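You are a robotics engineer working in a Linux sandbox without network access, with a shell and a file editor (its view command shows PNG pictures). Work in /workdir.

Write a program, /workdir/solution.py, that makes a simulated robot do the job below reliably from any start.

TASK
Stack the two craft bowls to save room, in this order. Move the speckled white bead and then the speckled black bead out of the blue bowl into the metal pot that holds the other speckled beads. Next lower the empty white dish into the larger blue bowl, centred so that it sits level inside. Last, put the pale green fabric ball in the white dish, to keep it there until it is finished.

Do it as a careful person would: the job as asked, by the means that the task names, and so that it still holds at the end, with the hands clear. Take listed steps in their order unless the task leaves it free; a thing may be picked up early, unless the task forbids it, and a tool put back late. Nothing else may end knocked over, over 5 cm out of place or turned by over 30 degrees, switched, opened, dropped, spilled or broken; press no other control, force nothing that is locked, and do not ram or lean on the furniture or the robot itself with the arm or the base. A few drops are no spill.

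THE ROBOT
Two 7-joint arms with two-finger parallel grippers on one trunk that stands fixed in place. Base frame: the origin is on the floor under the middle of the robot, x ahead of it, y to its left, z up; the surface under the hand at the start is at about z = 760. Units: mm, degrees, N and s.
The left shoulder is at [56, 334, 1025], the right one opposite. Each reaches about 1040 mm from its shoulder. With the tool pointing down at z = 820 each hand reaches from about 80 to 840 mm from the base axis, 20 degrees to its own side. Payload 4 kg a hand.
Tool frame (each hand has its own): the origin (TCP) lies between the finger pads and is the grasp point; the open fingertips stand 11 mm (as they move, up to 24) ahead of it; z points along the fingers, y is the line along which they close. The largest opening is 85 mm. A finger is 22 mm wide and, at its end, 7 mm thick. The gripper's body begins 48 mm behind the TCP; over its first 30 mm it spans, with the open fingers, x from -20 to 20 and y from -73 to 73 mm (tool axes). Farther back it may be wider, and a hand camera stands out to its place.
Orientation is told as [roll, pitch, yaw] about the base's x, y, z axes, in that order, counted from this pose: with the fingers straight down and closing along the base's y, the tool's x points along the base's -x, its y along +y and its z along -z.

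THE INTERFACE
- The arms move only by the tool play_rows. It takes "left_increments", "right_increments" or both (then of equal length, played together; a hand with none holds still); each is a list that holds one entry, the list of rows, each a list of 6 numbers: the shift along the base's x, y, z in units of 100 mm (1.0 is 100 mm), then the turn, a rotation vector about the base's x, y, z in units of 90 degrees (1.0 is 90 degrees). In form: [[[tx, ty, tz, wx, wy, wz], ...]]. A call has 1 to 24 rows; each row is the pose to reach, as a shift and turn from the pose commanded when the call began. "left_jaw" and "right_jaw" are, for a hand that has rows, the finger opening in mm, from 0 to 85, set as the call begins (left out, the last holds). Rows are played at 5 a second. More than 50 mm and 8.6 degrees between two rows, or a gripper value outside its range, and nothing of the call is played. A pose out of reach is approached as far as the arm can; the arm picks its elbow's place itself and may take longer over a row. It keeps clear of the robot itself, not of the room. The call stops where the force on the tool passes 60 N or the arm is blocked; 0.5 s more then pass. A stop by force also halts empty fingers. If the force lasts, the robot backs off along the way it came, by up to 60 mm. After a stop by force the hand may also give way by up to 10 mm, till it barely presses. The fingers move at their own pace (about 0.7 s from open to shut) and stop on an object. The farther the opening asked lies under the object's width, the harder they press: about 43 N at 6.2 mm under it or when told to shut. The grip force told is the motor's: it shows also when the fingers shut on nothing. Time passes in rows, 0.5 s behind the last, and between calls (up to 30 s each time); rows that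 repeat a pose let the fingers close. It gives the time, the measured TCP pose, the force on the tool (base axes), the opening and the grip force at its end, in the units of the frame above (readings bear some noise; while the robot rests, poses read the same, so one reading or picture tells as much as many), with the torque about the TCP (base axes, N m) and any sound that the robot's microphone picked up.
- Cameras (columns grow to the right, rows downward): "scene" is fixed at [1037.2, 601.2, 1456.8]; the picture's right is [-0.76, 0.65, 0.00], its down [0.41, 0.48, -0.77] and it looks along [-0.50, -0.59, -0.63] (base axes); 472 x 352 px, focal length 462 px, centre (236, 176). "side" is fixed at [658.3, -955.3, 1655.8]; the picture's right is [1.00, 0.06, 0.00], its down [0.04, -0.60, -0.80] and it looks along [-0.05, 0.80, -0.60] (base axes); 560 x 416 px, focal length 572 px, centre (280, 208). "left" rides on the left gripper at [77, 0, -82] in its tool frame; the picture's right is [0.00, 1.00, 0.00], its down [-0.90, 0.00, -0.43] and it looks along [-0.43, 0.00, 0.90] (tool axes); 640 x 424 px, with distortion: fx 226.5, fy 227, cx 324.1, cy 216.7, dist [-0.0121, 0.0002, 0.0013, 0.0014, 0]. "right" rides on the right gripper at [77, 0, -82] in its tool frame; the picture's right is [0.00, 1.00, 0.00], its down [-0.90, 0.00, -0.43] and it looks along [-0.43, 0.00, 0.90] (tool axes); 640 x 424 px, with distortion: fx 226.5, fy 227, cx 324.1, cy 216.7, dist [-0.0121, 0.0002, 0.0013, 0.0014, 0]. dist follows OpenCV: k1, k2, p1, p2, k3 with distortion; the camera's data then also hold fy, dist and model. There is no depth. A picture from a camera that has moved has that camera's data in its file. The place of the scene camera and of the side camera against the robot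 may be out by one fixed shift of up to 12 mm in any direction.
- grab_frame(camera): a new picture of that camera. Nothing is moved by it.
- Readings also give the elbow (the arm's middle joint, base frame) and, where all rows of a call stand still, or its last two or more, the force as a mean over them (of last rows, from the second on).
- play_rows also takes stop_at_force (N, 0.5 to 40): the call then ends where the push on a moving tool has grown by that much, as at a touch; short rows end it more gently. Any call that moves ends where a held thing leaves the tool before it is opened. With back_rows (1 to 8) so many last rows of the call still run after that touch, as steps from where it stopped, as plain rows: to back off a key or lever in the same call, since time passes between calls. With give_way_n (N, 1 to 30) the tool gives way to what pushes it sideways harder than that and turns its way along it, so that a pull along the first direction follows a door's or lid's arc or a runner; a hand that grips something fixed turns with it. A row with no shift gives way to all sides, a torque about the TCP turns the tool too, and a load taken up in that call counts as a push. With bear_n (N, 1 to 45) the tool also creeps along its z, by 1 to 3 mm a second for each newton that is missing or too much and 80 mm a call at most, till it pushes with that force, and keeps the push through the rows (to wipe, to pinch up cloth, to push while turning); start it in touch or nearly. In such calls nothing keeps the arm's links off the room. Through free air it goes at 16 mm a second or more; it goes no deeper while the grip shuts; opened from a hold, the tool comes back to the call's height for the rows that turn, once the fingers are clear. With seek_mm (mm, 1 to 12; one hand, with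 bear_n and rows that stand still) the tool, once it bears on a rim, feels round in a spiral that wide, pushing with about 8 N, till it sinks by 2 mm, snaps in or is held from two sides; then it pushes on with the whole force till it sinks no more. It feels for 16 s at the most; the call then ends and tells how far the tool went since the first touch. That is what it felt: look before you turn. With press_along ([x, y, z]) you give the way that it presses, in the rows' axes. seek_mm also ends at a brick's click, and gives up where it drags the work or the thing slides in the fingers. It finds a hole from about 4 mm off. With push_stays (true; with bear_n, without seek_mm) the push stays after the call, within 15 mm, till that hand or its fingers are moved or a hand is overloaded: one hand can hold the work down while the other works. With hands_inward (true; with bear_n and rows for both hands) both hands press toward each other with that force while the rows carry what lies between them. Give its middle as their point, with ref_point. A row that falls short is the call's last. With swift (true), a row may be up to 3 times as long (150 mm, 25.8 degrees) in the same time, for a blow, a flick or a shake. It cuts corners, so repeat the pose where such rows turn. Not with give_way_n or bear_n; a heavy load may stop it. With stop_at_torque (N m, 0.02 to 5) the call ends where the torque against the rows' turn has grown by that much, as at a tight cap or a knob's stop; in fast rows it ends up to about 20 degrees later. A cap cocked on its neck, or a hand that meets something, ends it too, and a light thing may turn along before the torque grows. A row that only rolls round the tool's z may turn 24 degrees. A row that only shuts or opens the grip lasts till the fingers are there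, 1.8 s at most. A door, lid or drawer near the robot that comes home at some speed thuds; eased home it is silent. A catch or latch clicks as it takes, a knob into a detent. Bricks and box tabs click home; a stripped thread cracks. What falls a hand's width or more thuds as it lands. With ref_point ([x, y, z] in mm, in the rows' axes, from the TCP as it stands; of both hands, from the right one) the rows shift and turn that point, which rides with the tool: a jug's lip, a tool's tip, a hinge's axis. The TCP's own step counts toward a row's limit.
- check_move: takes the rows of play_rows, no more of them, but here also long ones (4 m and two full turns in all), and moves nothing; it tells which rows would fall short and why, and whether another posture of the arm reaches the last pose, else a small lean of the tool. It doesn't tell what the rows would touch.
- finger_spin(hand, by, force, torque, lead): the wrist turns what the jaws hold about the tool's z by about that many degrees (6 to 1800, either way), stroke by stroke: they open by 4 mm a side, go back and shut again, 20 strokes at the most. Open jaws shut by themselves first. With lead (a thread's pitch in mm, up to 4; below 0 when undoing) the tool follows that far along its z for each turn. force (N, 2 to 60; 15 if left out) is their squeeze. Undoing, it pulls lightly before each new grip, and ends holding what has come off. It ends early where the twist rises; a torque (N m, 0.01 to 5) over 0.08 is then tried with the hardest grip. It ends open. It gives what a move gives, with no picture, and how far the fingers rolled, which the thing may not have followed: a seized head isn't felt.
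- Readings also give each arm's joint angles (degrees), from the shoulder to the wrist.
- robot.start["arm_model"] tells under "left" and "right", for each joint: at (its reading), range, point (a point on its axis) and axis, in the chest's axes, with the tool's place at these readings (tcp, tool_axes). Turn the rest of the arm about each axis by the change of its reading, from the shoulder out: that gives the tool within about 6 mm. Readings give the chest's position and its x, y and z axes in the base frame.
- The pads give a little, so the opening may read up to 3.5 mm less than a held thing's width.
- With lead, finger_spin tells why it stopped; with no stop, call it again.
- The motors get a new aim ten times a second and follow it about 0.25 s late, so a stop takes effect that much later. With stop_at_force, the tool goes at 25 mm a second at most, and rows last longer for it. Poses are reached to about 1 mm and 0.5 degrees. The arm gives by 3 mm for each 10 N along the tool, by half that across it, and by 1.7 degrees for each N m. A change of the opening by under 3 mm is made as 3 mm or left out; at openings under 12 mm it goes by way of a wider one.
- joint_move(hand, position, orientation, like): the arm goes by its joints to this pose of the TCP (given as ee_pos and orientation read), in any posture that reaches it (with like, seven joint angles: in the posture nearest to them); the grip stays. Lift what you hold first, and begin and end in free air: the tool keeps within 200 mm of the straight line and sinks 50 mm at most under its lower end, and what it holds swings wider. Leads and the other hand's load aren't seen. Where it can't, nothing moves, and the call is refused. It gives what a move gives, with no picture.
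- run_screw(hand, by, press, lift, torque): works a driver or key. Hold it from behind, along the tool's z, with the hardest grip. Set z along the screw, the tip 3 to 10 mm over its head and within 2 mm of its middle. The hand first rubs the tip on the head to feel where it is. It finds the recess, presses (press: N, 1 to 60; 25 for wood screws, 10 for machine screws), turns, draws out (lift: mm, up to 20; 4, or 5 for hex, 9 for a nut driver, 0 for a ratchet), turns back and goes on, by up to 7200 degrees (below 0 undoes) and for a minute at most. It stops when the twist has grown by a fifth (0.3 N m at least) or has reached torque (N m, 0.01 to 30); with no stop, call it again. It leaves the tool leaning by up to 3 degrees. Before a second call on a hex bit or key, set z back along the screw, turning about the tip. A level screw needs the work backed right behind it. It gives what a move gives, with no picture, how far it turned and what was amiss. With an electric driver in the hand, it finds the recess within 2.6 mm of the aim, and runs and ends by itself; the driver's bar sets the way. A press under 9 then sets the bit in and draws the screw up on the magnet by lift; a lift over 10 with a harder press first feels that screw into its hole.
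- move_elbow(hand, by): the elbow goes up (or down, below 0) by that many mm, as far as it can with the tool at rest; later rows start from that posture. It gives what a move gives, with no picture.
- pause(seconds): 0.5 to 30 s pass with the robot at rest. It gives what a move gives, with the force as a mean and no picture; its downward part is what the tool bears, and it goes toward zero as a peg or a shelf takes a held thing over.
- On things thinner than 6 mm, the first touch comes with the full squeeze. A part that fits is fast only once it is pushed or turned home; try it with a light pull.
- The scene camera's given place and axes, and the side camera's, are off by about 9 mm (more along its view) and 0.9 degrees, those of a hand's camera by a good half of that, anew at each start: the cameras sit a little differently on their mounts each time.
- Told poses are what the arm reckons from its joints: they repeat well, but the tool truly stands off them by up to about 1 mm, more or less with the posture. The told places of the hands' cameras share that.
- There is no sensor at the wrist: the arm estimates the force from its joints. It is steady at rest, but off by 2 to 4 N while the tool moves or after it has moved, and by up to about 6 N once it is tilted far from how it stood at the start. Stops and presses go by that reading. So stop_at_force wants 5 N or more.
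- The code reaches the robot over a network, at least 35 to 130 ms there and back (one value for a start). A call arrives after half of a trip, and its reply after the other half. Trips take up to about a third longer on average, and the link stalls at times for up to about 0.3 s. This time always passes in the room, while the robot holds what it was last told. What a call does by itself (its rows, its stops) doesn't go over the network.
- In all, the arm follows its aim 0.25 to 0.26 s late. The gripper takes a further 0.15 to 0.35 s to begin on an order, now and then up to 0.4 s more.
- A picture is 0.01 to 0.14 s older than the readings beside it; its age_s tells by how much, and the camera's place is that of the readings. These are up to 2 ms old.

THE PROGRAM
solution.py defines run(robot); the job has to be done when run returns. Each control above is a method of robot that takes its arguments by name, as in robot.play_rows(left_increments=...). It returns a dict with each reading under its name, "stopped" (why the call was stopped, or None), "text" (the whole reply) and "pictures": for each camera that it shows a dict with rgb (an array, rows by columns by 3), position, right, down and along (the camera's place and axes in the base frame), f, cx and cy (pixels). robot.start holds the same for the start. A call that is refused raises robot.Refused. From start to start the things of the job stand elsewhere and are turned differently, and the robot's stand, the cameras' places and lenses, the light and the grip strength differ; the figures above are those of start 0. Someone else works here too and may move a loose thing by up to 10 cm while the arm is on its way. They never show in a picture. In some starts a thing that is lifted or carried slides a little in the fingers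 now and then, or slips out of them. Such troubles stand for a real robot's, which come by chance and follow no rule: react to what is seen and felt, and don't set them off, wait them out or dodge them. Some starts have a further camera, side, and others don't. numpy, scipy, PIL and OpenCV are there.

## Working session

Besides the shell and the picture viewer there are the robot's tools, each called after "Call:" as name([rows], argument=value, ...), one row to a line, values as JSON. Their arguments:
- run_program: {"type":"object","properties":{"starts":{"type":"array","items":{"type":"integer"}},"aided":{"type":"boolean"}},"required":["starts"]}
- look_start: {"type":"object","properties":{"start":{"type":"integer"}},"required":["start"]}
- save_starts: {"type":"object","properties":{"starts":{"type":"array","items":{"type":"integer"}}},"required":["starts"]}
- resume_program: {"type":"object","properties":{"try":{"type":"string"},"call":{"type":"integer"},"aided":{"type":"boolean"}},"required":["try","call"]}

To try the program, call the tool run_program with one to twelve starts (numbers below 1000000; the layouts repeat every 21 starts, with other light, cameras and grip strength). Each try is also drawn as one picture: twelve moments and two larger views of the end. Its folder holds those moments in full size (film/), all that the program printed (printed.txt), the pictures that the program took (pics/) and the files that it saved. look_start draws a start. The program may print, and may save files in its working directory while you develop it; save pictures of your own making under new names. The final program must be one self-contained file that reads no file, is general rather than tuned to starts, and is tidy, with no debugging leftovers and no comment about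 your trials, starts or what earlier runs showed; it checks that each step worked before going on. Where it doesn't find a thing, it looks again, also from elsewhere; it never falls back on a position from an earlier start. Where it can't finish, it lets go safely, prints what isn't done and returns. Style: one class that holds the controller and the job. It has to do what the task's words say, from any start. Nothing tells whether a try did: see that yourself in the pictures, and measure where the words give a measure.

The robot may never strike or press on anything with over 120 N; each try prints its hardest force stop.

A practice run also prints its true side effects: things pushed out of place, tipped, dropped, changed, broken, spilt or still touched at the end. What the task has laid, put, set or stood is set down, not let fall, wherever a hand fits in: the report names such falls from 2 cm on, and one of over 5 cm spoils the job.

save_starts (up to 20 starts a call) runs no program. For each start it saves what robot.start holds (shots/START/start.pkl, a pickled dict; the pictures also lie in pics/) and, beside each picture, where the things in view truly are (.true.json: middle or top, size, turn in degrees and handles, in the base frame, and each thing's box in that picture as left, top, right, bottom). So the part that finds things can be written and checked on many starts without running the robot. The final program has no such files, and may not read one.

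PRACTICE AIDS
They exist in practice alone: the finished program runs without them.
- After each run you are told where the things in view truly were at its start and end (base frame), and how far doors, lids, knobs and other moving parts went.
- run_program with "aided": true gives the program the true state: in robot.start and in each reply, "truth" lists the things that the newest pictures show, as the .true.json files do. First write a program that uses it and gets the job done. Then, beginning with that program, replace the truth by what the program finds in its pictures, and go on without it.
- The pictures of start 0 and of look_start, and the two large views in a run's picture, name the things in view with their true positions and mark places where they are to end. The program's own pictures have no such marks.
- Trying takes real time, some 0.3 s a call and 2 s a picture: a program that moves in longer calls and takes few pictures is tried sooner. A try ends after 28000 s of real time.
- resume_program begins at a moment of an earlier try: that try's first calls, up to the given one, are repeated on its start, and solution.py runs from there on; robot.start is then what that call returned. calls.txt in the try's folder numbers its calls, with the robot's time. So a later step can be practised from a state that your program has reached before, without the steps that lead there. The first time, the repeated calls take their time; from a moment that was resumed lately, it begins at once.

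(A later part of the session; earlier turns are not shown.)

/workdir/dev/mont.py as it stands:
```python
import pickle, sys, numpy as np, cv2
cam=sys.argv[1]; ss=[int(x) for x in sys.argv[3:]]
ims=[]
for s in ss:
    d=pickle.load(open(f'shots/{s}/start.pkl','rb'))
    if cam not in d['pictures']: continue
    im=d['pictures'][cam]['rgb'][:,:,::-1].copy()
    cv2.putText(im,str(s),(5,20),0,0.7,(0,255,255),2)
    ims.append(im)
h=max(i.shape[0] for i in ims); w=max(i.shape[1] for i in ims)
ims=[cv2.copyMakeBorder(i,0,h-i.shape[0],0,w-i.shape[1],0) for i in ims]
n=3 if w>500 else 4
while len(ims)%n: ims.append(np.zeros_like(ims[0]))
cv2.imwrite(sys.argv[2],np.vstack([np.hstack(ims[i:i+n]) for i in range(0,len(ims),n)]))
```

View /workdir/dev/m1.png

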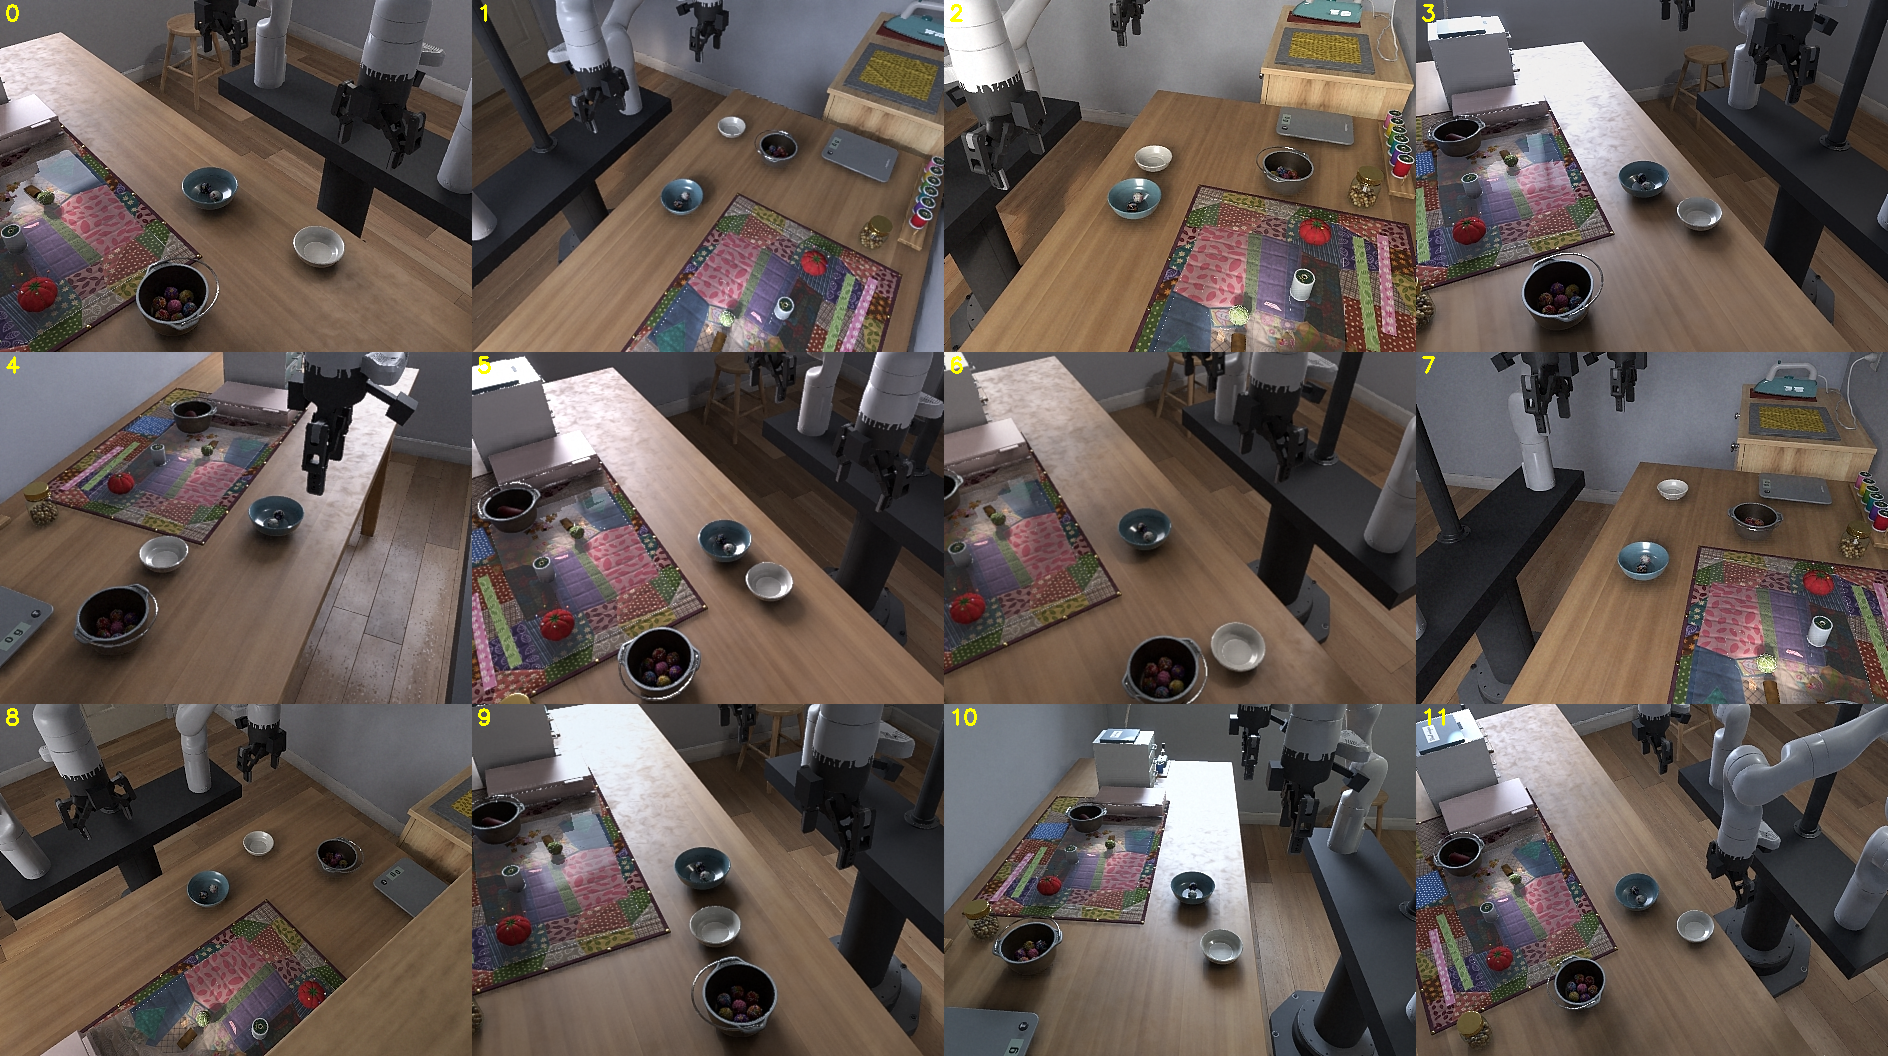

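View /workdir/dev/m2.png

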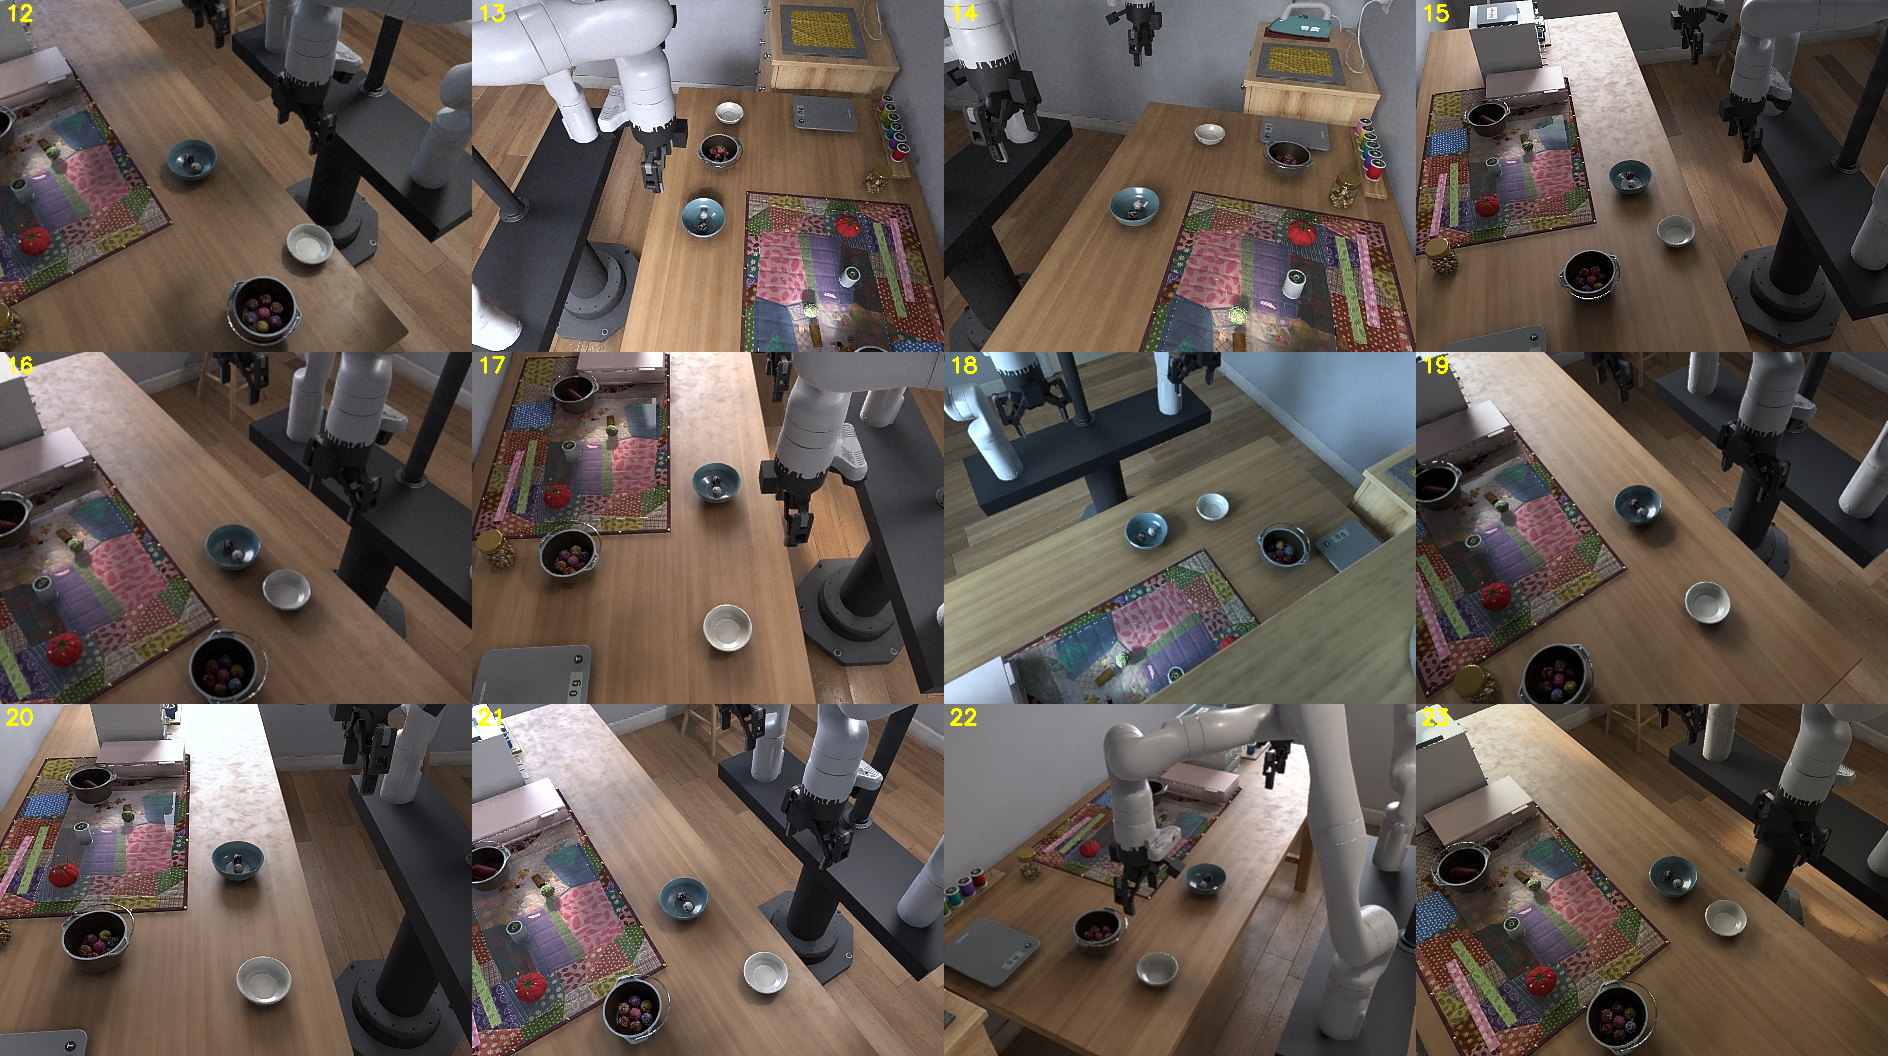

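```bash
cd /workdir; cat > dev/summ.py <<'E'
import pickle, json, glob, numpy as np
for s in range(40):
    d=pickle.load(open(f'shots/{s}/start.pkl','rb'))
    T={}
    for f in glob.glob(f'shots/{s}/pics/*.true.json'):
        for t in json.load(open(f))['things']:
            T[(t['name'],tuple(t['centre']))]=t
    out=f"{s:2d} {'S' if 'side' in d['pictures'] else '-'} L{[int(x) for x in d['left_ee_pos']]} R{[int(x) for x in d['right_ee_pos']]} "
    bowl=[t for t in T.values() if t['name']=='scrap bowl']
    for n in ['scrap bowl','sorting dish','pot of finished beads','fabric ball']:
        for t in T.values():
            if t['name']==n: out+=f"{n[:5]}{[int(x) for x in t['centre']]}@{int(t['yaw'])} "
    for t in T.values():
        if t['name']=='finished fabric bead':
            if bowl and np.hypot(*(np.array(t['centre'])-bowl[0]['centre'])[:2])<60: out+=f"b{[int(x) for x in np.array(t['centre'])-bowl[0]['centre']]}"
        elif 'bail of the pot of fin' in t['name']: out+=f" bail{t['now']} "
        elif t['name'] not in ['scrap bowl','sorting dish','pot of finished beads','fabric ball']: out+=' ['+t['name']+']'
    print(out)
E
python3 dev/summ.py; cat shots/2/pics/*.true.json | tr '{' '\n' | grep -v "fabric bead" | sort | uniq | head -30
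```

```text
 0 S L[493, 312, 1038] R[447, -106, 1036] scrap[570, 0, 782]@-90 sorti[512, 268, 776]@-145 pot o[805, 191, 790]@166 fabri[855, -219, 781]@-90 b[0, 18, -2]b[0, -18, -2] bail-0.0 
 1 S L[423, 340, 1087] R[375, -17, 1079] scrap[520, 50, 782]@-90 sorti[483, 406, 776]@100 pot o[676, 374, 790]@-176 fabri[805, -170, 781]@-90 b[0, 18, -2]b[0, -18, -2] bail-0.0 
 2 S L[462, 285, 1062] R[493, -227, 1041] scrap[570, 0, 782]@-90 sorti[553, 171, 776]@172 pot o[898, 193, 790]@155 fabri[855, -220, 781]@-90 b[0, 18, -2]b[0, -18, -2] [stray fabric scrap]
 3 S L[409, 210, 1095] R[441, -128, 1122] scrap[570, 0, 782]@-90 sorti[500, 156, 776]@-141 pot o[840, 260, 790]@-170 fabri[855, -220, 781]@-90 b[0, 18, -2]b[0, -18, -2]
 4 S L[409, 210, 1098] R[432, -155, 1083] scrap[570, -50, 782]@-90 sorti[740, 151, 776]@2 pot o[718, 348, 790]@167 fabri[855, -270, 781]@-90 b[0, 18, -2]b[0, -18, -2] bail-0.0 
 5 S L[494, 224, 1049] R[445, -114, 1076] scrap[620, 0, 782]@-90 sorti[600, 147, 776]@175 pot o[889, 203, 790]@52 fabri[905, -220, 781]@-90 b[0, 18, -2]b[0, -18, -2]
 6 S L[461, 287, 1093] R[374, -39, 1077] scrap[570, 50, 782]@-90 sorti[562, 409, 776]@91 pot o[710, 390, 790]@95 fabri[855, -170, 781]@-90 b[0, 18, -2]b[0, -18, -2] bail-0.0 
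 7 S L[422, 181, 1096] R[365, -91, 1141] scrap[520, -50, 782]@-90 sorti[526, 326, 776]@-147 pot o[780, 172, 790]@-88 fabri[805, -269, 781]@-90 b[0, 18, -2]b[0, -18, -2]
 8 S L[455, 295, 1052] R[443, -122, 1113] scrap[520, 50, 782]@-90 sorti[471, 286, 776]@-58 pot o[678, 422, 790]@23 fabri[805, -170, 781]@-90 b[0, 18, -2]b[0, -18, -2] bail-0.0 
 9 S L[503, 312, 1059] R[444, -118, 1040] scrap[570, 0, 782]@-90 sorti[611, 164, 776]@153 pot o[646, 343, 790]@-9 fabri[855, -220, 781]@-90 b[0, 18, -2]b[0, -18, -2] bail-0.0 
10 S L[400, 226, 1106] R[448, -104, 1096] scrap[570, 0, 782]@-90 sorti[493, 204, 776]@19 pot o[928, 255, 790]@-71 fabri[855, -220, 781]@-90 b[0, 18, -2]b[0, -18, -2]
11 S L[477, 260, 1051] R[435, -147, 1101] scrap[570, 0, 782]@-90 sorti[482, 172, 776]@-119 pot o[821, 190, 790]@2 fabri[855, -220, 781]@-90 b[0, 18, -2]b[0, -18, -2]
12 S L[475, 263, 1066] R[448, -102, 1056] scrap[570, 0, 782]@-90 sorti[468, 346, 776]@32 pot o[641, 419, 790]@29 fabri[855, -220, 781]@-90 b[0, 18, -2]b[0, -18, -2] bail-0.0 
13 S L[383, 254, 1135] R[452, -82, 1121] scrap[520, 0, 782]@-90 sorti[567, 441, 776]@-94 pot o[546, 241, 790]@-60 fabri[805, -219, 781]@-90 b[0, 18, -2]b[0, -18, -2] bail-0.0 
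14 S L[493, 387, 1037] R[444, -119, 1079] scrap[570, 50, 782]@-90 sorti[689, 439, 776]@45 pot o[936, 340, 790]@-124 fabri[855, -169, 781]@-90 b[0, 18, -2]b[0, -18, -2]
15 S L[416, 195, 1085] R[412, -202, 1082] scrap[620, -50, 782]@-90 sorti[542, 169, 776]@-20 pot o[781, 264, 790]@100 fabri[905, -270, 781]@-90 b[0, 18, -2]b[0, -18, -2]
16 S L[441, 129, 1047] R[431, -159, 1110] scrap[520, -50, 782]@-90 sorti[491, 106, 776]@-173 pot o[706, 181, 790]@145 fabri[805, -270, 781]@-90 b[0, 18, -2]b[0, -18, -2] bail-0.0 
17 S L[480, 254, 1062] R[446, -108, 1046] scrap[570, -50, 782]@-90 sorti[572, 334, 776]@36 pot o[914, 154, 790]@-116 fabri[855, -270, 781]@-90 b[0, 18, -2]b[0, -18, -2]
18 S L[411, 206, 1089] R[418, -190, 1140] scrap[570, -50, 782]@-90 sorti[593, 169, 776]@-71 pot o[828, 242, 790]@116 fabri[855, -270, 781]@-90 b[0, 18, -2]b[0, -18, -2]
19 S L[488, 238, 1050] R[518, -161, 1033] scrap[570, 0, 782]@-90 sorti[603, 313, 776]@-111 pot o[950, 258, 790]@94 fabri[855, -220, 781]@-90 b[0, 18, -2]b[0, -18, -2] [stray fabric scrap] [leather thimble]
20 S L[407, 212, 1137] R[430, -161, 1123] scrap[570, 0, 782]@-90 sorti[546, 332, 776]@-134 pot o[861, 228, 790]@-123 fabri[855, -220, 781]@-90 b[0, 18, -2]b[0, -18, -2]
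21 S L[412, 202, 1101] R[363, -98, 1138] scrap[570, 0, 782]@-90 sorti[512, 268, 776]@-145 pot o[805, 191, 790]@166 fabri[855, -220, 781]@-90 b[0, 18, -2]b[0, -18, -2] bail-0.0 
22 S L[481, 443, 1048] R[372, -49, 1105] scrap[520, 50, 782]@-90 sorti[483, 406, 776]@100 pot o[676, 374, 790]@-176 fabri[805, -170, 781]@-90 b[0, 18, -2]b[0, -18, -2] bail-0.0  [craft scale tare button]
23 S L[504, 203, 1045] R[430, -158, 1074] scrap[570, 0, 782]@-90 sorti[553, 171, 776]@172 pot o[898, 193, 790]@155 fabri[855, -220, 781]@-90 b[0, 18, -2]b[0, -18, -2] bail-0.0 
24 S L[389, 243, 1135] R[442, -124, 1038] scrap[570, 0, 782]@-90 sorti[500, 156, 776]@-141 pot o[840, 260, 790]@-170 fabri[855, -219, 781]@-90 b[0, 18, -2]b[0, -18, -2]
25 S L[469, 273, 1083] R[424, -174, 1073] scrap[570, -50, 782]@-90 sorti[740, 151, 776]@2 pot o[718, 348, 790]@167 fabri[855, -270, 781]@-90 b[0, 18, -2]b[0, -18, -2] bail-0.0 
26 S L[430, 160, 1068] R[489, -236, 1061] scrap[620, 0, 782]@-90 sorti[600, 147, 776]@175 pot o[889, 203, 790]@52 fabri[905, -220, 781]@-90 b[0, 18, -2]b[0, -18, -2]
27 S L[439, 320, 1061] R[445, -114, 1082] scrap[570, 50, 782]@-90 sorti[562, 409, 776]@91 pot o[710, 390, 790]@95 fabri[855, -170, 781]@-90 b[0, 18, -2]b[0, -18, -2] bail-0.0 
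28 S L[485, 245, 1043] R[445, -110, 1095] scrap[520, -50, 782]@-90 sorti[526, 326, 776]@-147 pot o[780, 172, 790]@-88 fabri[805, -270, 781]@-90 b[0, 18, -2]b[0, -18, -2] bail-0.0 
29 S L[434, 326, 1107] R[451, -83, 1072] scrap[520, 50, 782]@-90 sorti[471, 286, 776]@-58 pot o[678, 422, 790]@23 fabri[805, -170, 781]@-90 b[0, 18, -2]b[0, -18, -2] bail-0.0 
30 S L[390, 242, 1135] R[439, -133, 1088] scrap[570, 0, 782]@-90 sorti[611, 164, 776]@153 pot o[646, 343, 790]@-9 fabri[855, -220, 781]@-90 b[0, 18, -2]b[0, -18, -2] bail-0.0 
31 S L[469, 272, 1041] R[441, -128, 1051] scrap[570, 0, 782]@-90 sorti[493, 204, 776]@19 pot o[928, 255, 790]@-71 fabri[855, -220, 781]@-90 b[0, 18, -2]b[0, -18, -2]
32 S L[429, 164, 1115] R[430, -161, 1111] scrap[570, 0, 782]@-90 sorti[482, 172, 776]@-119 pot o[821, 190, 790]@2 fabri[855, -219, 781]@-90 b[0, 18, -2]b[0, -18, -2]
33 S L[377, 261, 1124] R[446, -108, 1055] scrap[570, 0, 782]@-90 sorti[468, 346, 776]@32 pot o[641, 419, 790]@29 fabri[855, -220, 781]@-90 b[0, 18, -2]b[0, -18, -2]
34 S L[404, 219, 1114] R[446, -110, 1108] scrap[520, 0, 782]@-90 sorti[567, 441, 776]@-95 pot o[546, 241, 790]@-60 fabri[805, -220, 781]@-90 b[0, 18, -2]b[0, -18, -2] bail-0.0 
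35 S L[452, 302, 1104] R[446, -108, 1120] scrap[570, 50, 782]@-90 sorti[689, 439, 776]@45 pot o[936, 340, 790]@-124 fabri[855, -170, 781]@-90 b[0, 18, -2]b[0, -18, -2]
36 S L[403, 219, 1127] R[431, -159, 1110] scrap[620, -50, 782]@-90 sorti[542, 169, 776]@-20 pot o[781, 264, 790]@100 fabri[905, -270, 781]@-90 b[0, 18, -2]b[0, -18, -2]
37 S L[407, 213, 1105] R[483, -248, 1047] scrap[520, -50, 782]@-90 sorti[491, 106, 776]@-173 pot o[706, 181, 790]@145 fabri[805, -270, 781]@-90 b[0, 18, -2]b[0, -18, -2] bail-0.0  [stray fabric scrap] [leather thimble]
38 S L[425, 174, 1129] R[522, -150, 1037] scrap[570, -50, 782]@-90 sorti[572, 334, 776]@36 pot o[914, 154, 790]@-116 fabri[855, -270, 781]@-90 b[0, 18, -2]b[0, -18, -2] [stray fabric scrap]
39 S L[481, 251, 1040] R[434, -150, 1101] scrap[570, -50, 782]@-90 sorti[593, 169, 776]@-71 pot o[828, 242, 790]@116 fabri[855, -270, 781]@-90 b[0, 18, -2]b[0, -18, -2] bail-0.0 

"name": "fabric ball", "centre": [855.0, -220.0, 781.0], "size": [34.0, 36.0, 30.0], "yaw": -90.0, "tilt": 0, "foot_top_z": [766.0, 796.0], "box": [111, 321, 128, 335]}, 
"name": "fabric ball", "centre": [855.0, -220.0, 781.0], "size": [34.0, 36.0, 30.0], "yaw": -90.0, "tilt": 0, "foot_top_z": [766.0, 796.0], "box": [219, 159, 234, 172]}, 
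"name": "fabric ball", "centre": [855.0, -220.0, 781.0], "size": [34.0, 36.0, 30.0], "yaw": -90.0, "tilt": 0, "foot_top_z": [766.0, 796.0], "box": [284, 304, 305, 325]}, 
"name": "fabric ball", "centre": [855.0, -220.0, 781.0], "size": [34.0, 36.0, 30.0], "yaw": -90.0, "tilt": 0, "foot_top_z": [766.0, 796.0], "box": [321, 320, 337, 337]}, 
"name": "pot of finished beads", "centre": [898.0, 193.0, 790.0], "size": [122.0, 148.0, 61.0], "yaw": 155.0, "tilt": 0, "foot_top_z": [760.0, 821.0], "box": [256, 322, 319, 373]}, 
"name": "pot of finished beads", "centre": [898.0, 193.0, 790.0], "size": [122.0, 148.0, 61.0], "yaw": 155.0, "tilt": 0, "foot_top_z": [760.0, 821.0], "box": [319, 150, 370, 195]}, 
"name": "pot of finished beads", "centre": [898.0, 193.0, 790.0], "size": [122.0, 148.0, 61.0], "yaw": 155.0, "tilt": 0, "foot_top_z": [760.0, 821.0], "box": [490, 319, 533, 340]}, 
"name": "pot of finished beads", "centre": [898.0, 193.0, 790.0], "size": [122.0, 148.0, 61.0], "yaw": 155.0, "tilt": 0, "foot_top_z": [760.0, 821.0], "box": [64, 237, 147, 304]}, 
"name": "scrap bowl", "centre": [570.0, 0.0, 782.0], "size": [124.0, 121.0, 43.0], "yaw": -90.0, "tilt": 0, "foot_top_z": [760.0, 803.0], "box": [130, 194, 203, 257]}, 
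"name": "scrap bowl", "centre": [570.0, 0.0, 782.0], "size": [124.0, 121.0, 43.0], "yaw": -90.0, "tilt": 0, "foot_top_z": [760.0, 803.0], "box": [164, 178, 217, 219]}, 
"name": "scrap bowl", "centre": [570.0, 0.0, 782.0], "size": [124.0, 121.0, 43.0], "yaw": -90.0, "tilt": 0, "foot_top_z": [760.0, 803.0], "box": [287, 217, 346, 266]}, 
"name": "scrap bowl", "centre": [570.0, 0.0, 782.0], "size": [124.0, 121.0, 43.0], "yaw": -90.0, "tilt": 0, "foot_top_z": [760.0, 803.0], "box": [427, 179, 507, 250]}, 
"name": "sorting dish", "centre": [553.0, 171.0, 776.0], "size": [100.0, 98.0, 31.0], "yaw": 172.0, "tilt": 0, "foot_top_z": [760.0, 791.0], "box": [191, 146, 228, 172]}, 
"name": "sorting dish", "centre": [553.0, 171.0, 776.0], "size": [100.0, 98.0, 31.0], "yaw": 172.0, "tilt": 0, "foot_top_z": [760.0, 791.0], "box": [234, 188, 291, 240]}, 
"name": "sorting dish", "centre": [553.0, 171.0, 776.0], "size": [100.0, 98.0, 31.0], "yaw": 172.0, "tilt": 0, "foot_top_z": [760.0, 791.0], "box": [273, 287, 335, 338]}, 
"name": "sorting dish", "centre": [553.0, 171.0, 776.0], "size": [100.0, 98.0, 31.0], "yaw": 172.0, "tilt": 0, "foot_top_z": [760.0, 791.0], "box": [532, 175, 602, 231]}, 
"name": "stray fabric scrap", "centre": [834.0, -259.0, 766.0], "corners": [[840.0, -257.0, 766.0], [828.0, -245.0, 766.0], [827.0, -267.0, 766.0], [839.0, -268.0, 766.0]], "top_z": 766.0, "own_corners": [[828.0, -245.0, 766.0], [827.0, -267.0, 766.0], [839.0, -268.0, 766.0], [840.0, -257.0, 766.0]], "lies_open": 1.0, "box": [101, 315, 109, 319]}]}
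"name": "stray fabric scrap", "centre": [834.0, -259.0, 766.0], "corners": [[840.0, -257.0, 766.0], [828.0, -245.0, 766.0], [827.0, -267.0, 766.0], [839.0, -268.0, 766.0]], "top_z": 766.0, "own_corners": [[828.0, -245.0, 766.0], [827.0, -267.0, 766.0], [839.0, -268.0, 766.0], [840.0, -257.0, 766.0]], "lies_open": 1.0, "box": [272, 328, 281, 342]}]}
"name": "stray fabric scrap", "centre": [834.0, -259.0, 766.0], "corners": [[840.0, -257.0, 766.0], [828.0, -245.0, 766.0], [827.0, -267.0, 766.0], [839.0, -268.0, 766.0]], "top_z": 766.0, "own_corners": [[828.0, -245.0, 766.0], [827.0, -267.0, 766.0], [839.0, -268.0, 766.0], [840.0, -257.0, 766.0]], "lies_open": 1.0, "box": [307, 314, 317, 318]}]}
"name": "stray fabric scrap", "centre": [834.0, -259.0, 766.0], "corners": [[840.0, -257.0, 766.0], [828.0, -245.0, 766.0], [827.0, -267.0, 766.0], [839.0, -268.0, 766.0]], "top_z": 766.0, "own_corners": [[828.0, -245.0, 766.0], [827.0, -267.0, 766.0], [839.0, -268.0, 766.0], [840.0, -257.0, 766.0]], "lies_open": 1.0}]}
"time_s": 0.0, "things": [
```

```bash
cd /workdir; python3 dev/mont.py left dev/m1.png 0 1 2 3 4 5 6 7 8;  python3 dev/mont.py right dev/m2.png 0 1 2 3 4 5 6 7 8
```

```text
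(no output)
```

View /workdir/dev/m1.png

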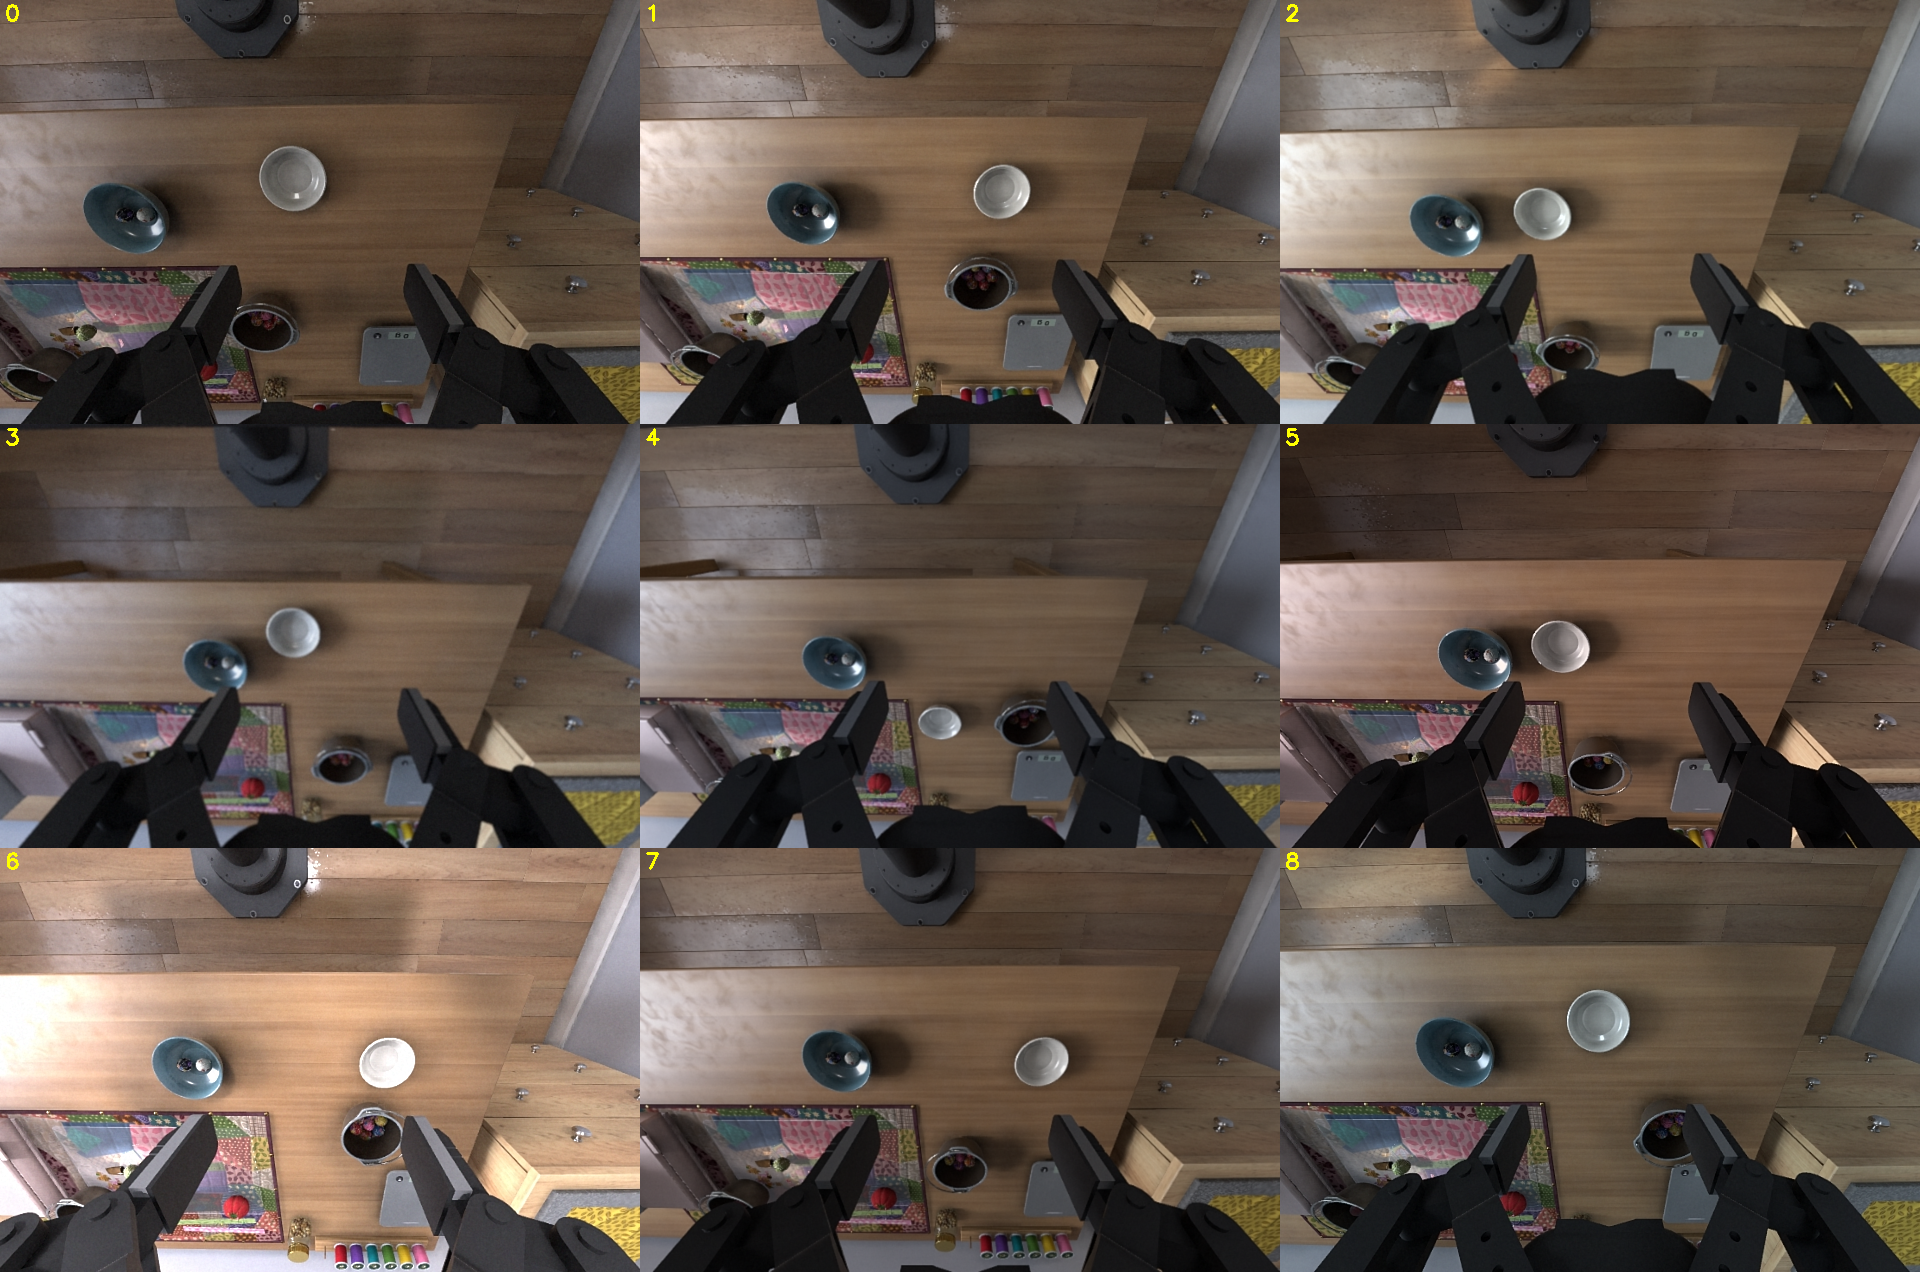

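```bash
cd /workdir; cat > dev/cams.py <<'E'
import pickle, numpy as np
from scipy.spatial.transform import Rotation as Rot
R0=np.diag([-1.,1,-1])
np.set_printoptions(precision=2,suppress=True,linewidth=200)
for s in range(40):
    d=pickle.load(open(f'shots/{s}/start.pkl','rb'))
    o=f'{s:2d} '
    for h in ['left','right']:
        p=d['pictures'][h]
        R=Rot.from_euler('xyz',d[h+'_orientation'],degrees=True).as_matrix()@R0
        o+=f"{R.T@(p['position']-d[h+'_ee_pos'])} {R.T@p['along']} f{p['f']} {p['rgb'].shape[:2]} {p.get('dist',[0])[0]} | "
    print(o, d['pictures']['scene']['rgb'].shape[:2], d['left_joint angles'][6], d['right_joint angles'][6])
E
python3 dev/cams.py
cat > solution.py <<'E'
import numpy as np, pickle, time
from scipy.spatial.transform import Rotation as Rot
R0=np.diag([-1.,1,-1])
def run(robot):
    print([a for a in dir(robot) if not a.startswith('_')])
    st=robot.start
    T={t['name']:t for t in st['truth']} if isinstance(st['truth'],list) else st['truth']
    print(st['truth'])
    cur={h:(np.array(st[h+'_ee_pos']),Rot.from_euler('xyz',st[h+'_orientation'],degrees=True).as_matrix()@R0) for h in ('left','right')}
    def move(h,p,R,jaw=None,**k):
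        while True:
            p0,Rc=cur[h]
            d=np.array(p)-p0; w=Rot.from_matrix(R@Rc.T).as_rotvec(degrees=True)
            n=int(max(1,np.ceil(np.linalg.norm(d)/40),np.ceil(np.linalg.norm(w)/8)))
            m=min(n,24)
            rows=[list(d*(i+1)/n/100)+list(w*(i+1)/n/90) for i in range(m)]
            a={h+'_increments':[[[float(x) for x in r] for r in rows]]}
            if jaw is not None: a[h+'_jaw']=jaw
            r=robot.play_rows(**a,**k)
            cur[h]=(p0+d*m/n,Rot.from_rotvec(w*m/n,degrees=True).as_matrix()@Rc)
            print(h,np.round(cur[h][0],1),r[h+'_ee_pos'],r[h+'_orientation'],r['stopped'],list(r['pictures']),r[h+'_joint angles'],r['clock'])
            if m==n: return r
    def ori(yaw,tilt=0,az=0):
        return (Rot.from_euler('z',az,degrees=True)*Rot.from_euler('y',-tilt,degrees=True)*Rot.from_euler('z',yaw-az,degrees=True)).as_matrix()@R0
    shots=[]
    def snap(h):
        r=robot.grab_frame(camera=h)
        shots.append(r)
        return r
    dish=np.array(T['sorting dish']['centre']); bowl=np.array(T['scrap bowl']['centre']); pot=np.array(T['pot of finished beads']['centre']); ball=np.array(T['fabric ball']['centre'])
    r=move('right',[447,-300,1036],ori(0))
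    print(r['text']); print(r.keys())
    r=move('left',[dish[0]+30,dish[1],860],ori(0))
    r=snap('left'); print(r['text']); print(r.keys())
    move('left',[dish[0]-70,dish[1],830],ori(0,20)); snap('left')
    move('left',[dish[0]-90,dish[1],830],ori(0,35)); snap('left')
    move('left',[dish[0],dish[1],900],ori(0,0))
    move('left',[bowl[0]+30,bowl[1],880],ori(0)); snap('left')
    move('left',[bowl[0]-90,bowl[1],840],ori(0,35)); snap('left')
    move('left',[bowl[0],bowl[1],900],ori(90,0)); snap('left'); snap('scene'); snap('side')
    move('left',[bowl[0],bowl[1],950],ori(0,0))
    move('left',[pot[0]-20,pot[1],900],ori(0,15)); snap('left');snap('scene'); snap('side')
    rows=[[1.5,0,-1,0,0,0]]
    r=robot.check_move(left_increments=[rows]); print(r['text']); print(r.keys())
    move('right',[ball[0]-40,ball[1],860],ori(0,25)); snap('right');snap('scene'); snap('side')
    r=robot.pause(seconds=0.5); print(r['text'])
    pickle.dump(shots,open('explore.pkl','wb'))
E
```

```text
 0 [ 78.1   0.1 -82.4] [-0.43  0.    0.9 ] f226.5 (424, 640) -0.0121 | [ 76.3  -0.7 -81.9] [-0.43  0.    0.9 ] f226.5 (424, 640) -0.0121 |  (352, 472) 143.2 138.6
 1 [ 76.6    0.53 -82.2 ] [-0.43 -0.    0.9 ] f226.5 (424, 640) -0.0121 | [ 77.44  -0.34 -81.96] [-0.43 -0.    0.9 ] f226.5 (424, 640) -0.0121 |  (352, 472) 143.9 135.5
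 2 [ 77.1    0.96 -82.2 ] [-0.43 -0.    0.9 ] f226.5 (424, 640) -0.0121 | [ 77.2   -0.43 -81.8 ] [-0.43 -0.    0.9 ] f226.5 (424, 640) -0.0121 |  (352, 472) 127.8 144.9
 3 [ 76.6    0.67 -81.9 ] [-0.43  0.    0.9 ] f226.5 (424, 640) -0.0121 | [ 77.5   -0.24 -81.7 ] [-0.43  0.    0.9 ] f226.5 (424, 640) -0.0121 |  (352, 472) 157.9 143.3
 4 [ 76.3    0.38 -82.  ] [-0.43 -0.    0.9 ] f226.5 (424, 640) -0.0121 | [ 77.3   0.  -81.8] [-0.43 -0.    0.9 ] f226.5 (424, 640) -0.0121 |  (352, 472) 154.9 143.3
 5 [ 77.2   0.9 -82.2] [-0.43  0.    0.9 ] f226.5 (424, 640) -0.0121 | [ 77.2  -0.4 -81.6] [-0.43  0.    0.9 ] f226.5 (424, 640) -0.0121 |  (352, 472) 155.5 142.9
 6 [ 76.4   -0.51 -82.4 ] [-0.43 -0.    0.9 ] f226.5 (424, 640) -0.0121 | [ 76.8    0.47 -81.9 ] [-0.43  0.    0.9 ] f226.5 (424, 640) -0.0121 |  (352, 472) 153.2 135.9
 7 [ 76.2   0.1 -82.5] [-0.43  0.    0.9 ] f226.5 (424, 640) -0.0121 | [ 77.1    0.47 -81.7 ] [-0.43  0.    0.9 ] f226.5 (424, 640) -0.0121 |  (352, 472) 150.5 141.3
 8 [ 76.06   0.18 -82.23] [-0.43  0.    0.9 ] f226.5 (424, 640) -0.0121 | [ 77.4   0.2 -81.9] [-0.43 -0.    0.9 ] f226.5 (424, 640) -0.0121 |  (352, 472) 134.1 142.6
 9 [ 77.4    0.24 -82.2 ] [-0.43 -0.    0.9 ] f226.5 (424, 640) -0.0121 | [ 76.66  -0.5  -81.83] [-0.43 -0.    0.9 ] f226.5 (424, 640) -0.0121 |  (352, 472) 158.3 139.4
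10 [ 77.1  -1.1 -82.5] [-0.43 -0.    0.9 ] f226.5 (424, 640) -0.0121 | [ 76.6    0.14 -81.9 ] [-0.43 -0.    0.9 ] f226.5 (424, 640) -0.0121 |  (352, 472) 161.1 142.6
11 [ 76.8   -0.36 -81.9 ] [-0.43 -0.    0.9 ] f226.5 (424, 640) -0.0121 | [ 76.6    0.27 -81.7 ] [-0.43 -0.    0.9 ] f226.5 (424, 640) -0.0121 |  (352, 472) 163.4 145.6
12 [ 76.9   -0.84 -82.  ] [-0.43  0.    0.9 ] f226.5 (424, 640) -0.0121 | [ 76.7   0.5 -81.7] [-0.43  0.    0.9 ] f226.5 (424, 640) -0.0121 |  (352, 472) 127.8 140.9
13 [ 76.2   0.1 -82.3] [-0.43 -0.    0.9 ] f226.5 (424, 640) -0.0121 | [ 77.14   0.14 -81.97] [-0.43 -0.    0.9 ] f226.5 (424, 640) -0.0121 |  (352, 472) 166.2 142.2
14 [ 77.    0.5 -82.3] [-0.43  0.    0.9 ] f226.5 (424, 640) -0.0121 | [ 76.96  -0.46 -81.44] [-0.43  0.    0.9 ] f226.5 (424, 640) -0.0121 |  (352, 472) -146.4 142.1
15 [ 76.86  -0.81 -82.03] [-0.43 -0.    0.9 ] f226.5 (424, 640) -0.0121 | [ 76.44   0.58 -81.77] [-0.43 -0.    0.9 ] f226.5 (424, 640) -0.0121 |  (352, 472) 152.9 138.3
16 [ 77.2  -0.5 -82. ] [-0.43  0.    0.9 ] f226.5 (424, 640) -0.0121 | [ 76.9   0.2 -81.7] [-0.43  0.    0.9 ] f226.5 (424, 640) -0.0121 |  (352, 472) 139.5 145.6
17 [ 76.1   0.1 -82.4] [-0.43  0.    0.9 ] f226.5 (424, 640) -0.0121 | [ 77.1    0.27 -81.9 ] [-0.43  0.    0.9 ] f226.5 (424, 640) -0.0121 |  (352, 472) 153.6 139.7
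18 [ 77.7   0.6 -81.5] [-0.43 -0.    0.9 ] f226.5 (424, 640) -0.0121 | [ 77.36  -0.26 -81.74] [-0.43 -0.    0.9 ] f226.5 (424, 640) -0.0121 |  (352, 472) 155.5 148.0
19 [ 75.1   0.5 -76.4] [-0.43 -0.    0.9 ] f226.5 (424, 640) -0.0121 | [ 76.56  -0.6  -81.73] [-0.43 -0.    0.9 ] f226.5 (424, 640) -0.0121 |  (352, 472) 159.0 142.4
20 [ 76.26   0.37 -82.03] [-0.43 -0.    0.9 ] f226.5 (424, 640) -0.0121 | [ 77.2    0.57 -82.  ] [-0.43  0.    0.9 ] f226.5 (424, 640) -0.0121 |  (352, 472) 159.0 147.2
21 [ 77.56   0.86 -82.54] [-0.43  0.    0.9 ] f226.5 (424, 640) -0.0121 | [ 74.3  -0.4 -76.2] [-0.43 -0.    0.9 ] f226.5 (424, 640) -0.0121 |  (352, 472) 156.0 142.4
22 [ 77.4  -0.9 -82. ] [-0.43  0.    0.9 ] f226.5 (424, 640) -0.0121 | [ 76.4   0.3 -81.9] [-0.43 -0.    0.9 ] f226.5 (424, 640) -0.0121 |  (352, 472) -136.8 138.2
23 [ 77.7  -0.1 -82.3] [-0.43  0.    0.9 ] f226.5 (424, 640) -0.0121 | [ 75.84  -0.76 -79.97] [-0.43  0.    0.9 ] f226.5 (424, 640) -0.0121 |  (352, 472) 146.3 143.4
24 [ 78.    0.5 -82.4] [-0.43 -0.    0.9 ] f226.5 (424, 640) -0.0121 | [ 76.5  -0.2 -81.6] [-0.43 -0.    0.9 ] f226.5 (424, 640) -0.0121 |  (352, 472) 163.5 138.7
25 [ 76.7   0.7 -82.5] [-0.43 -0.    0.9 ] f226.5 (424, 640) -0.0121 | [ 77.06  -0.36 -81.94] [-0.43 -0.    0.9 ] f226.5 (424, 640) -0.0121 |  (352, 472) 167.1 147.0
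26 [ 77.1   0.9 -82.3] [-0.43 -0.    0.9 ] f226.5 (424, 640) -0.0121 | [ 77.06  -0.59 -81.94] [-0.43  0.    0.9 ] f226.5 (424, 640) -0.0121 |  (352, 472) 141.3 143.3
27 [ 77.5   -0.64 -82.1 ] [-0.43 -0.    0.9 ] f226.5 (424, 640) -0.0121 | [ 76.5    0.57 -81.9 ] [-0.43 -0.    0.9 ] f226.5 (424, 640) -0.0121 |  (352, 472) 143.2 142.9
28 [ 76.3   0.5 -82.4] [-0.43  0.    0.9 ] f226.5 (424, 640) -0.0121 | [ 77.44  -0.17 -81.56] [-0.43 -0.    0.9 ] f226.5 (424, 640) -0.0121 |  (352, 472) 160.3 142.6
29 [ 77.7   -0.54 -82.3 ] [-0.43  0.    0.9 ] f226.5 (424, 640) -0.0121 | [ 76.2   0.  -81.9] [-0.43  0.    0.9 ] f226.5 (424, 640) -0.0121 |  (352, 472) 140.7 141.2
30 [ 77.5   0.2 -82.3] [-0.43  0.    0.9 ] f226.5 (424, 640) -0.0121 | [ 77.    -0.27 -81.4 ] [-0.43  0.    0.9 ] f226.5 (424, 640) -0.0121 |  (352, 472) 163.3 143.4
31 [ 77.2  -0.1 -82.1] [-0.43  0.    0.9 ] f226.5 (424, 640) -0.0121 | [ 76.8  -0.2 -81.7] [-0.43  0.    0.9 ] f226.5 (424, 640) -0.0121 |  (352, 472) 156.9 139.6
32 [ 76.7   -0.53 -82.  ] [-0.43 -0.    0.9 ] f226.5 (424, 640) -0.0121 | [ 76.78   0.73 -81.73] [-0.43 -0.    0.9 ] f226.5 (424, 640) -0.0121 |  (352, 472) 147.7 146.6
33 [ 76.3    0.87 -82.4 ] [-0.43 -0.    0.9 ] f226.5 (424, 640) -0.0121 | [ 77.4   -0.31 -81.7 ] [-0.43 -0.    0.9 ] f226.5 (424, 640) -0.0121 |  (352, 472) 120.5 139.9
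34 [ 77.2  -0.7 -82.3] [-0.43 -0.    0.9 ] f226.5 (424, 640) -0.0121 | [ 76.5   0.2 -81.7] [-0.43 -0.    0.9 ] f226.5 (424, 640) -0.0121 |  (352, 472) 159.0 143.1
35 [ 76.96  -0.9  -82.33] [-0.43  0.    0.9 ] f226.5 (424, 640) -0.0121 | [ 76.7   0.8 -81.9] [-0.43 -0.    0.9 ] f226.5 (424, 640) -0.0121 |  (352, 472) 138.8 143.1
36 [ 76.4  -0.6 -82.3] [-0.43  0.    0.9 ] f226.5 (424, 640) -0.0121 | [ 76.9   0.6 -81.7] [-0.43  0.    0.9 ] f226.5 (424, 640) -0.0121 |  (352, 472) 159.6 145.7
37 [ 76.01  -0.07 -81.97] [-0.43  0.    0.9 ] f226.5 (424, 640) -0.0121 | [ 76.76   0.2  -81.83] [-0.43  0.    0.9 ] f226.5 (424, 640) -0.0121 |  (352, 472) 157.3 139.3
38 [ 76.2  -0.1 -82.1] [-0.43  0.    0.9 ] f226.5 (424, 640) -0.0121 | [ 77.2    0.37 -81.7 ] [-0.43  0.    0.9 ] f226.5 (424, 640) -0.0121 |  (352, 472) 150.2 143.5
39 [ 77.26   0.7  -82.13] [-0.43  0.    0.9 ] f226.5 (424, 640) -0.0121 | [ 76.69  -0.3  -81.73] [-0.43  0.    0.9 ] f226.5 (424, 640) -0.0121 |  (352, 472) 161.1 146.0
```

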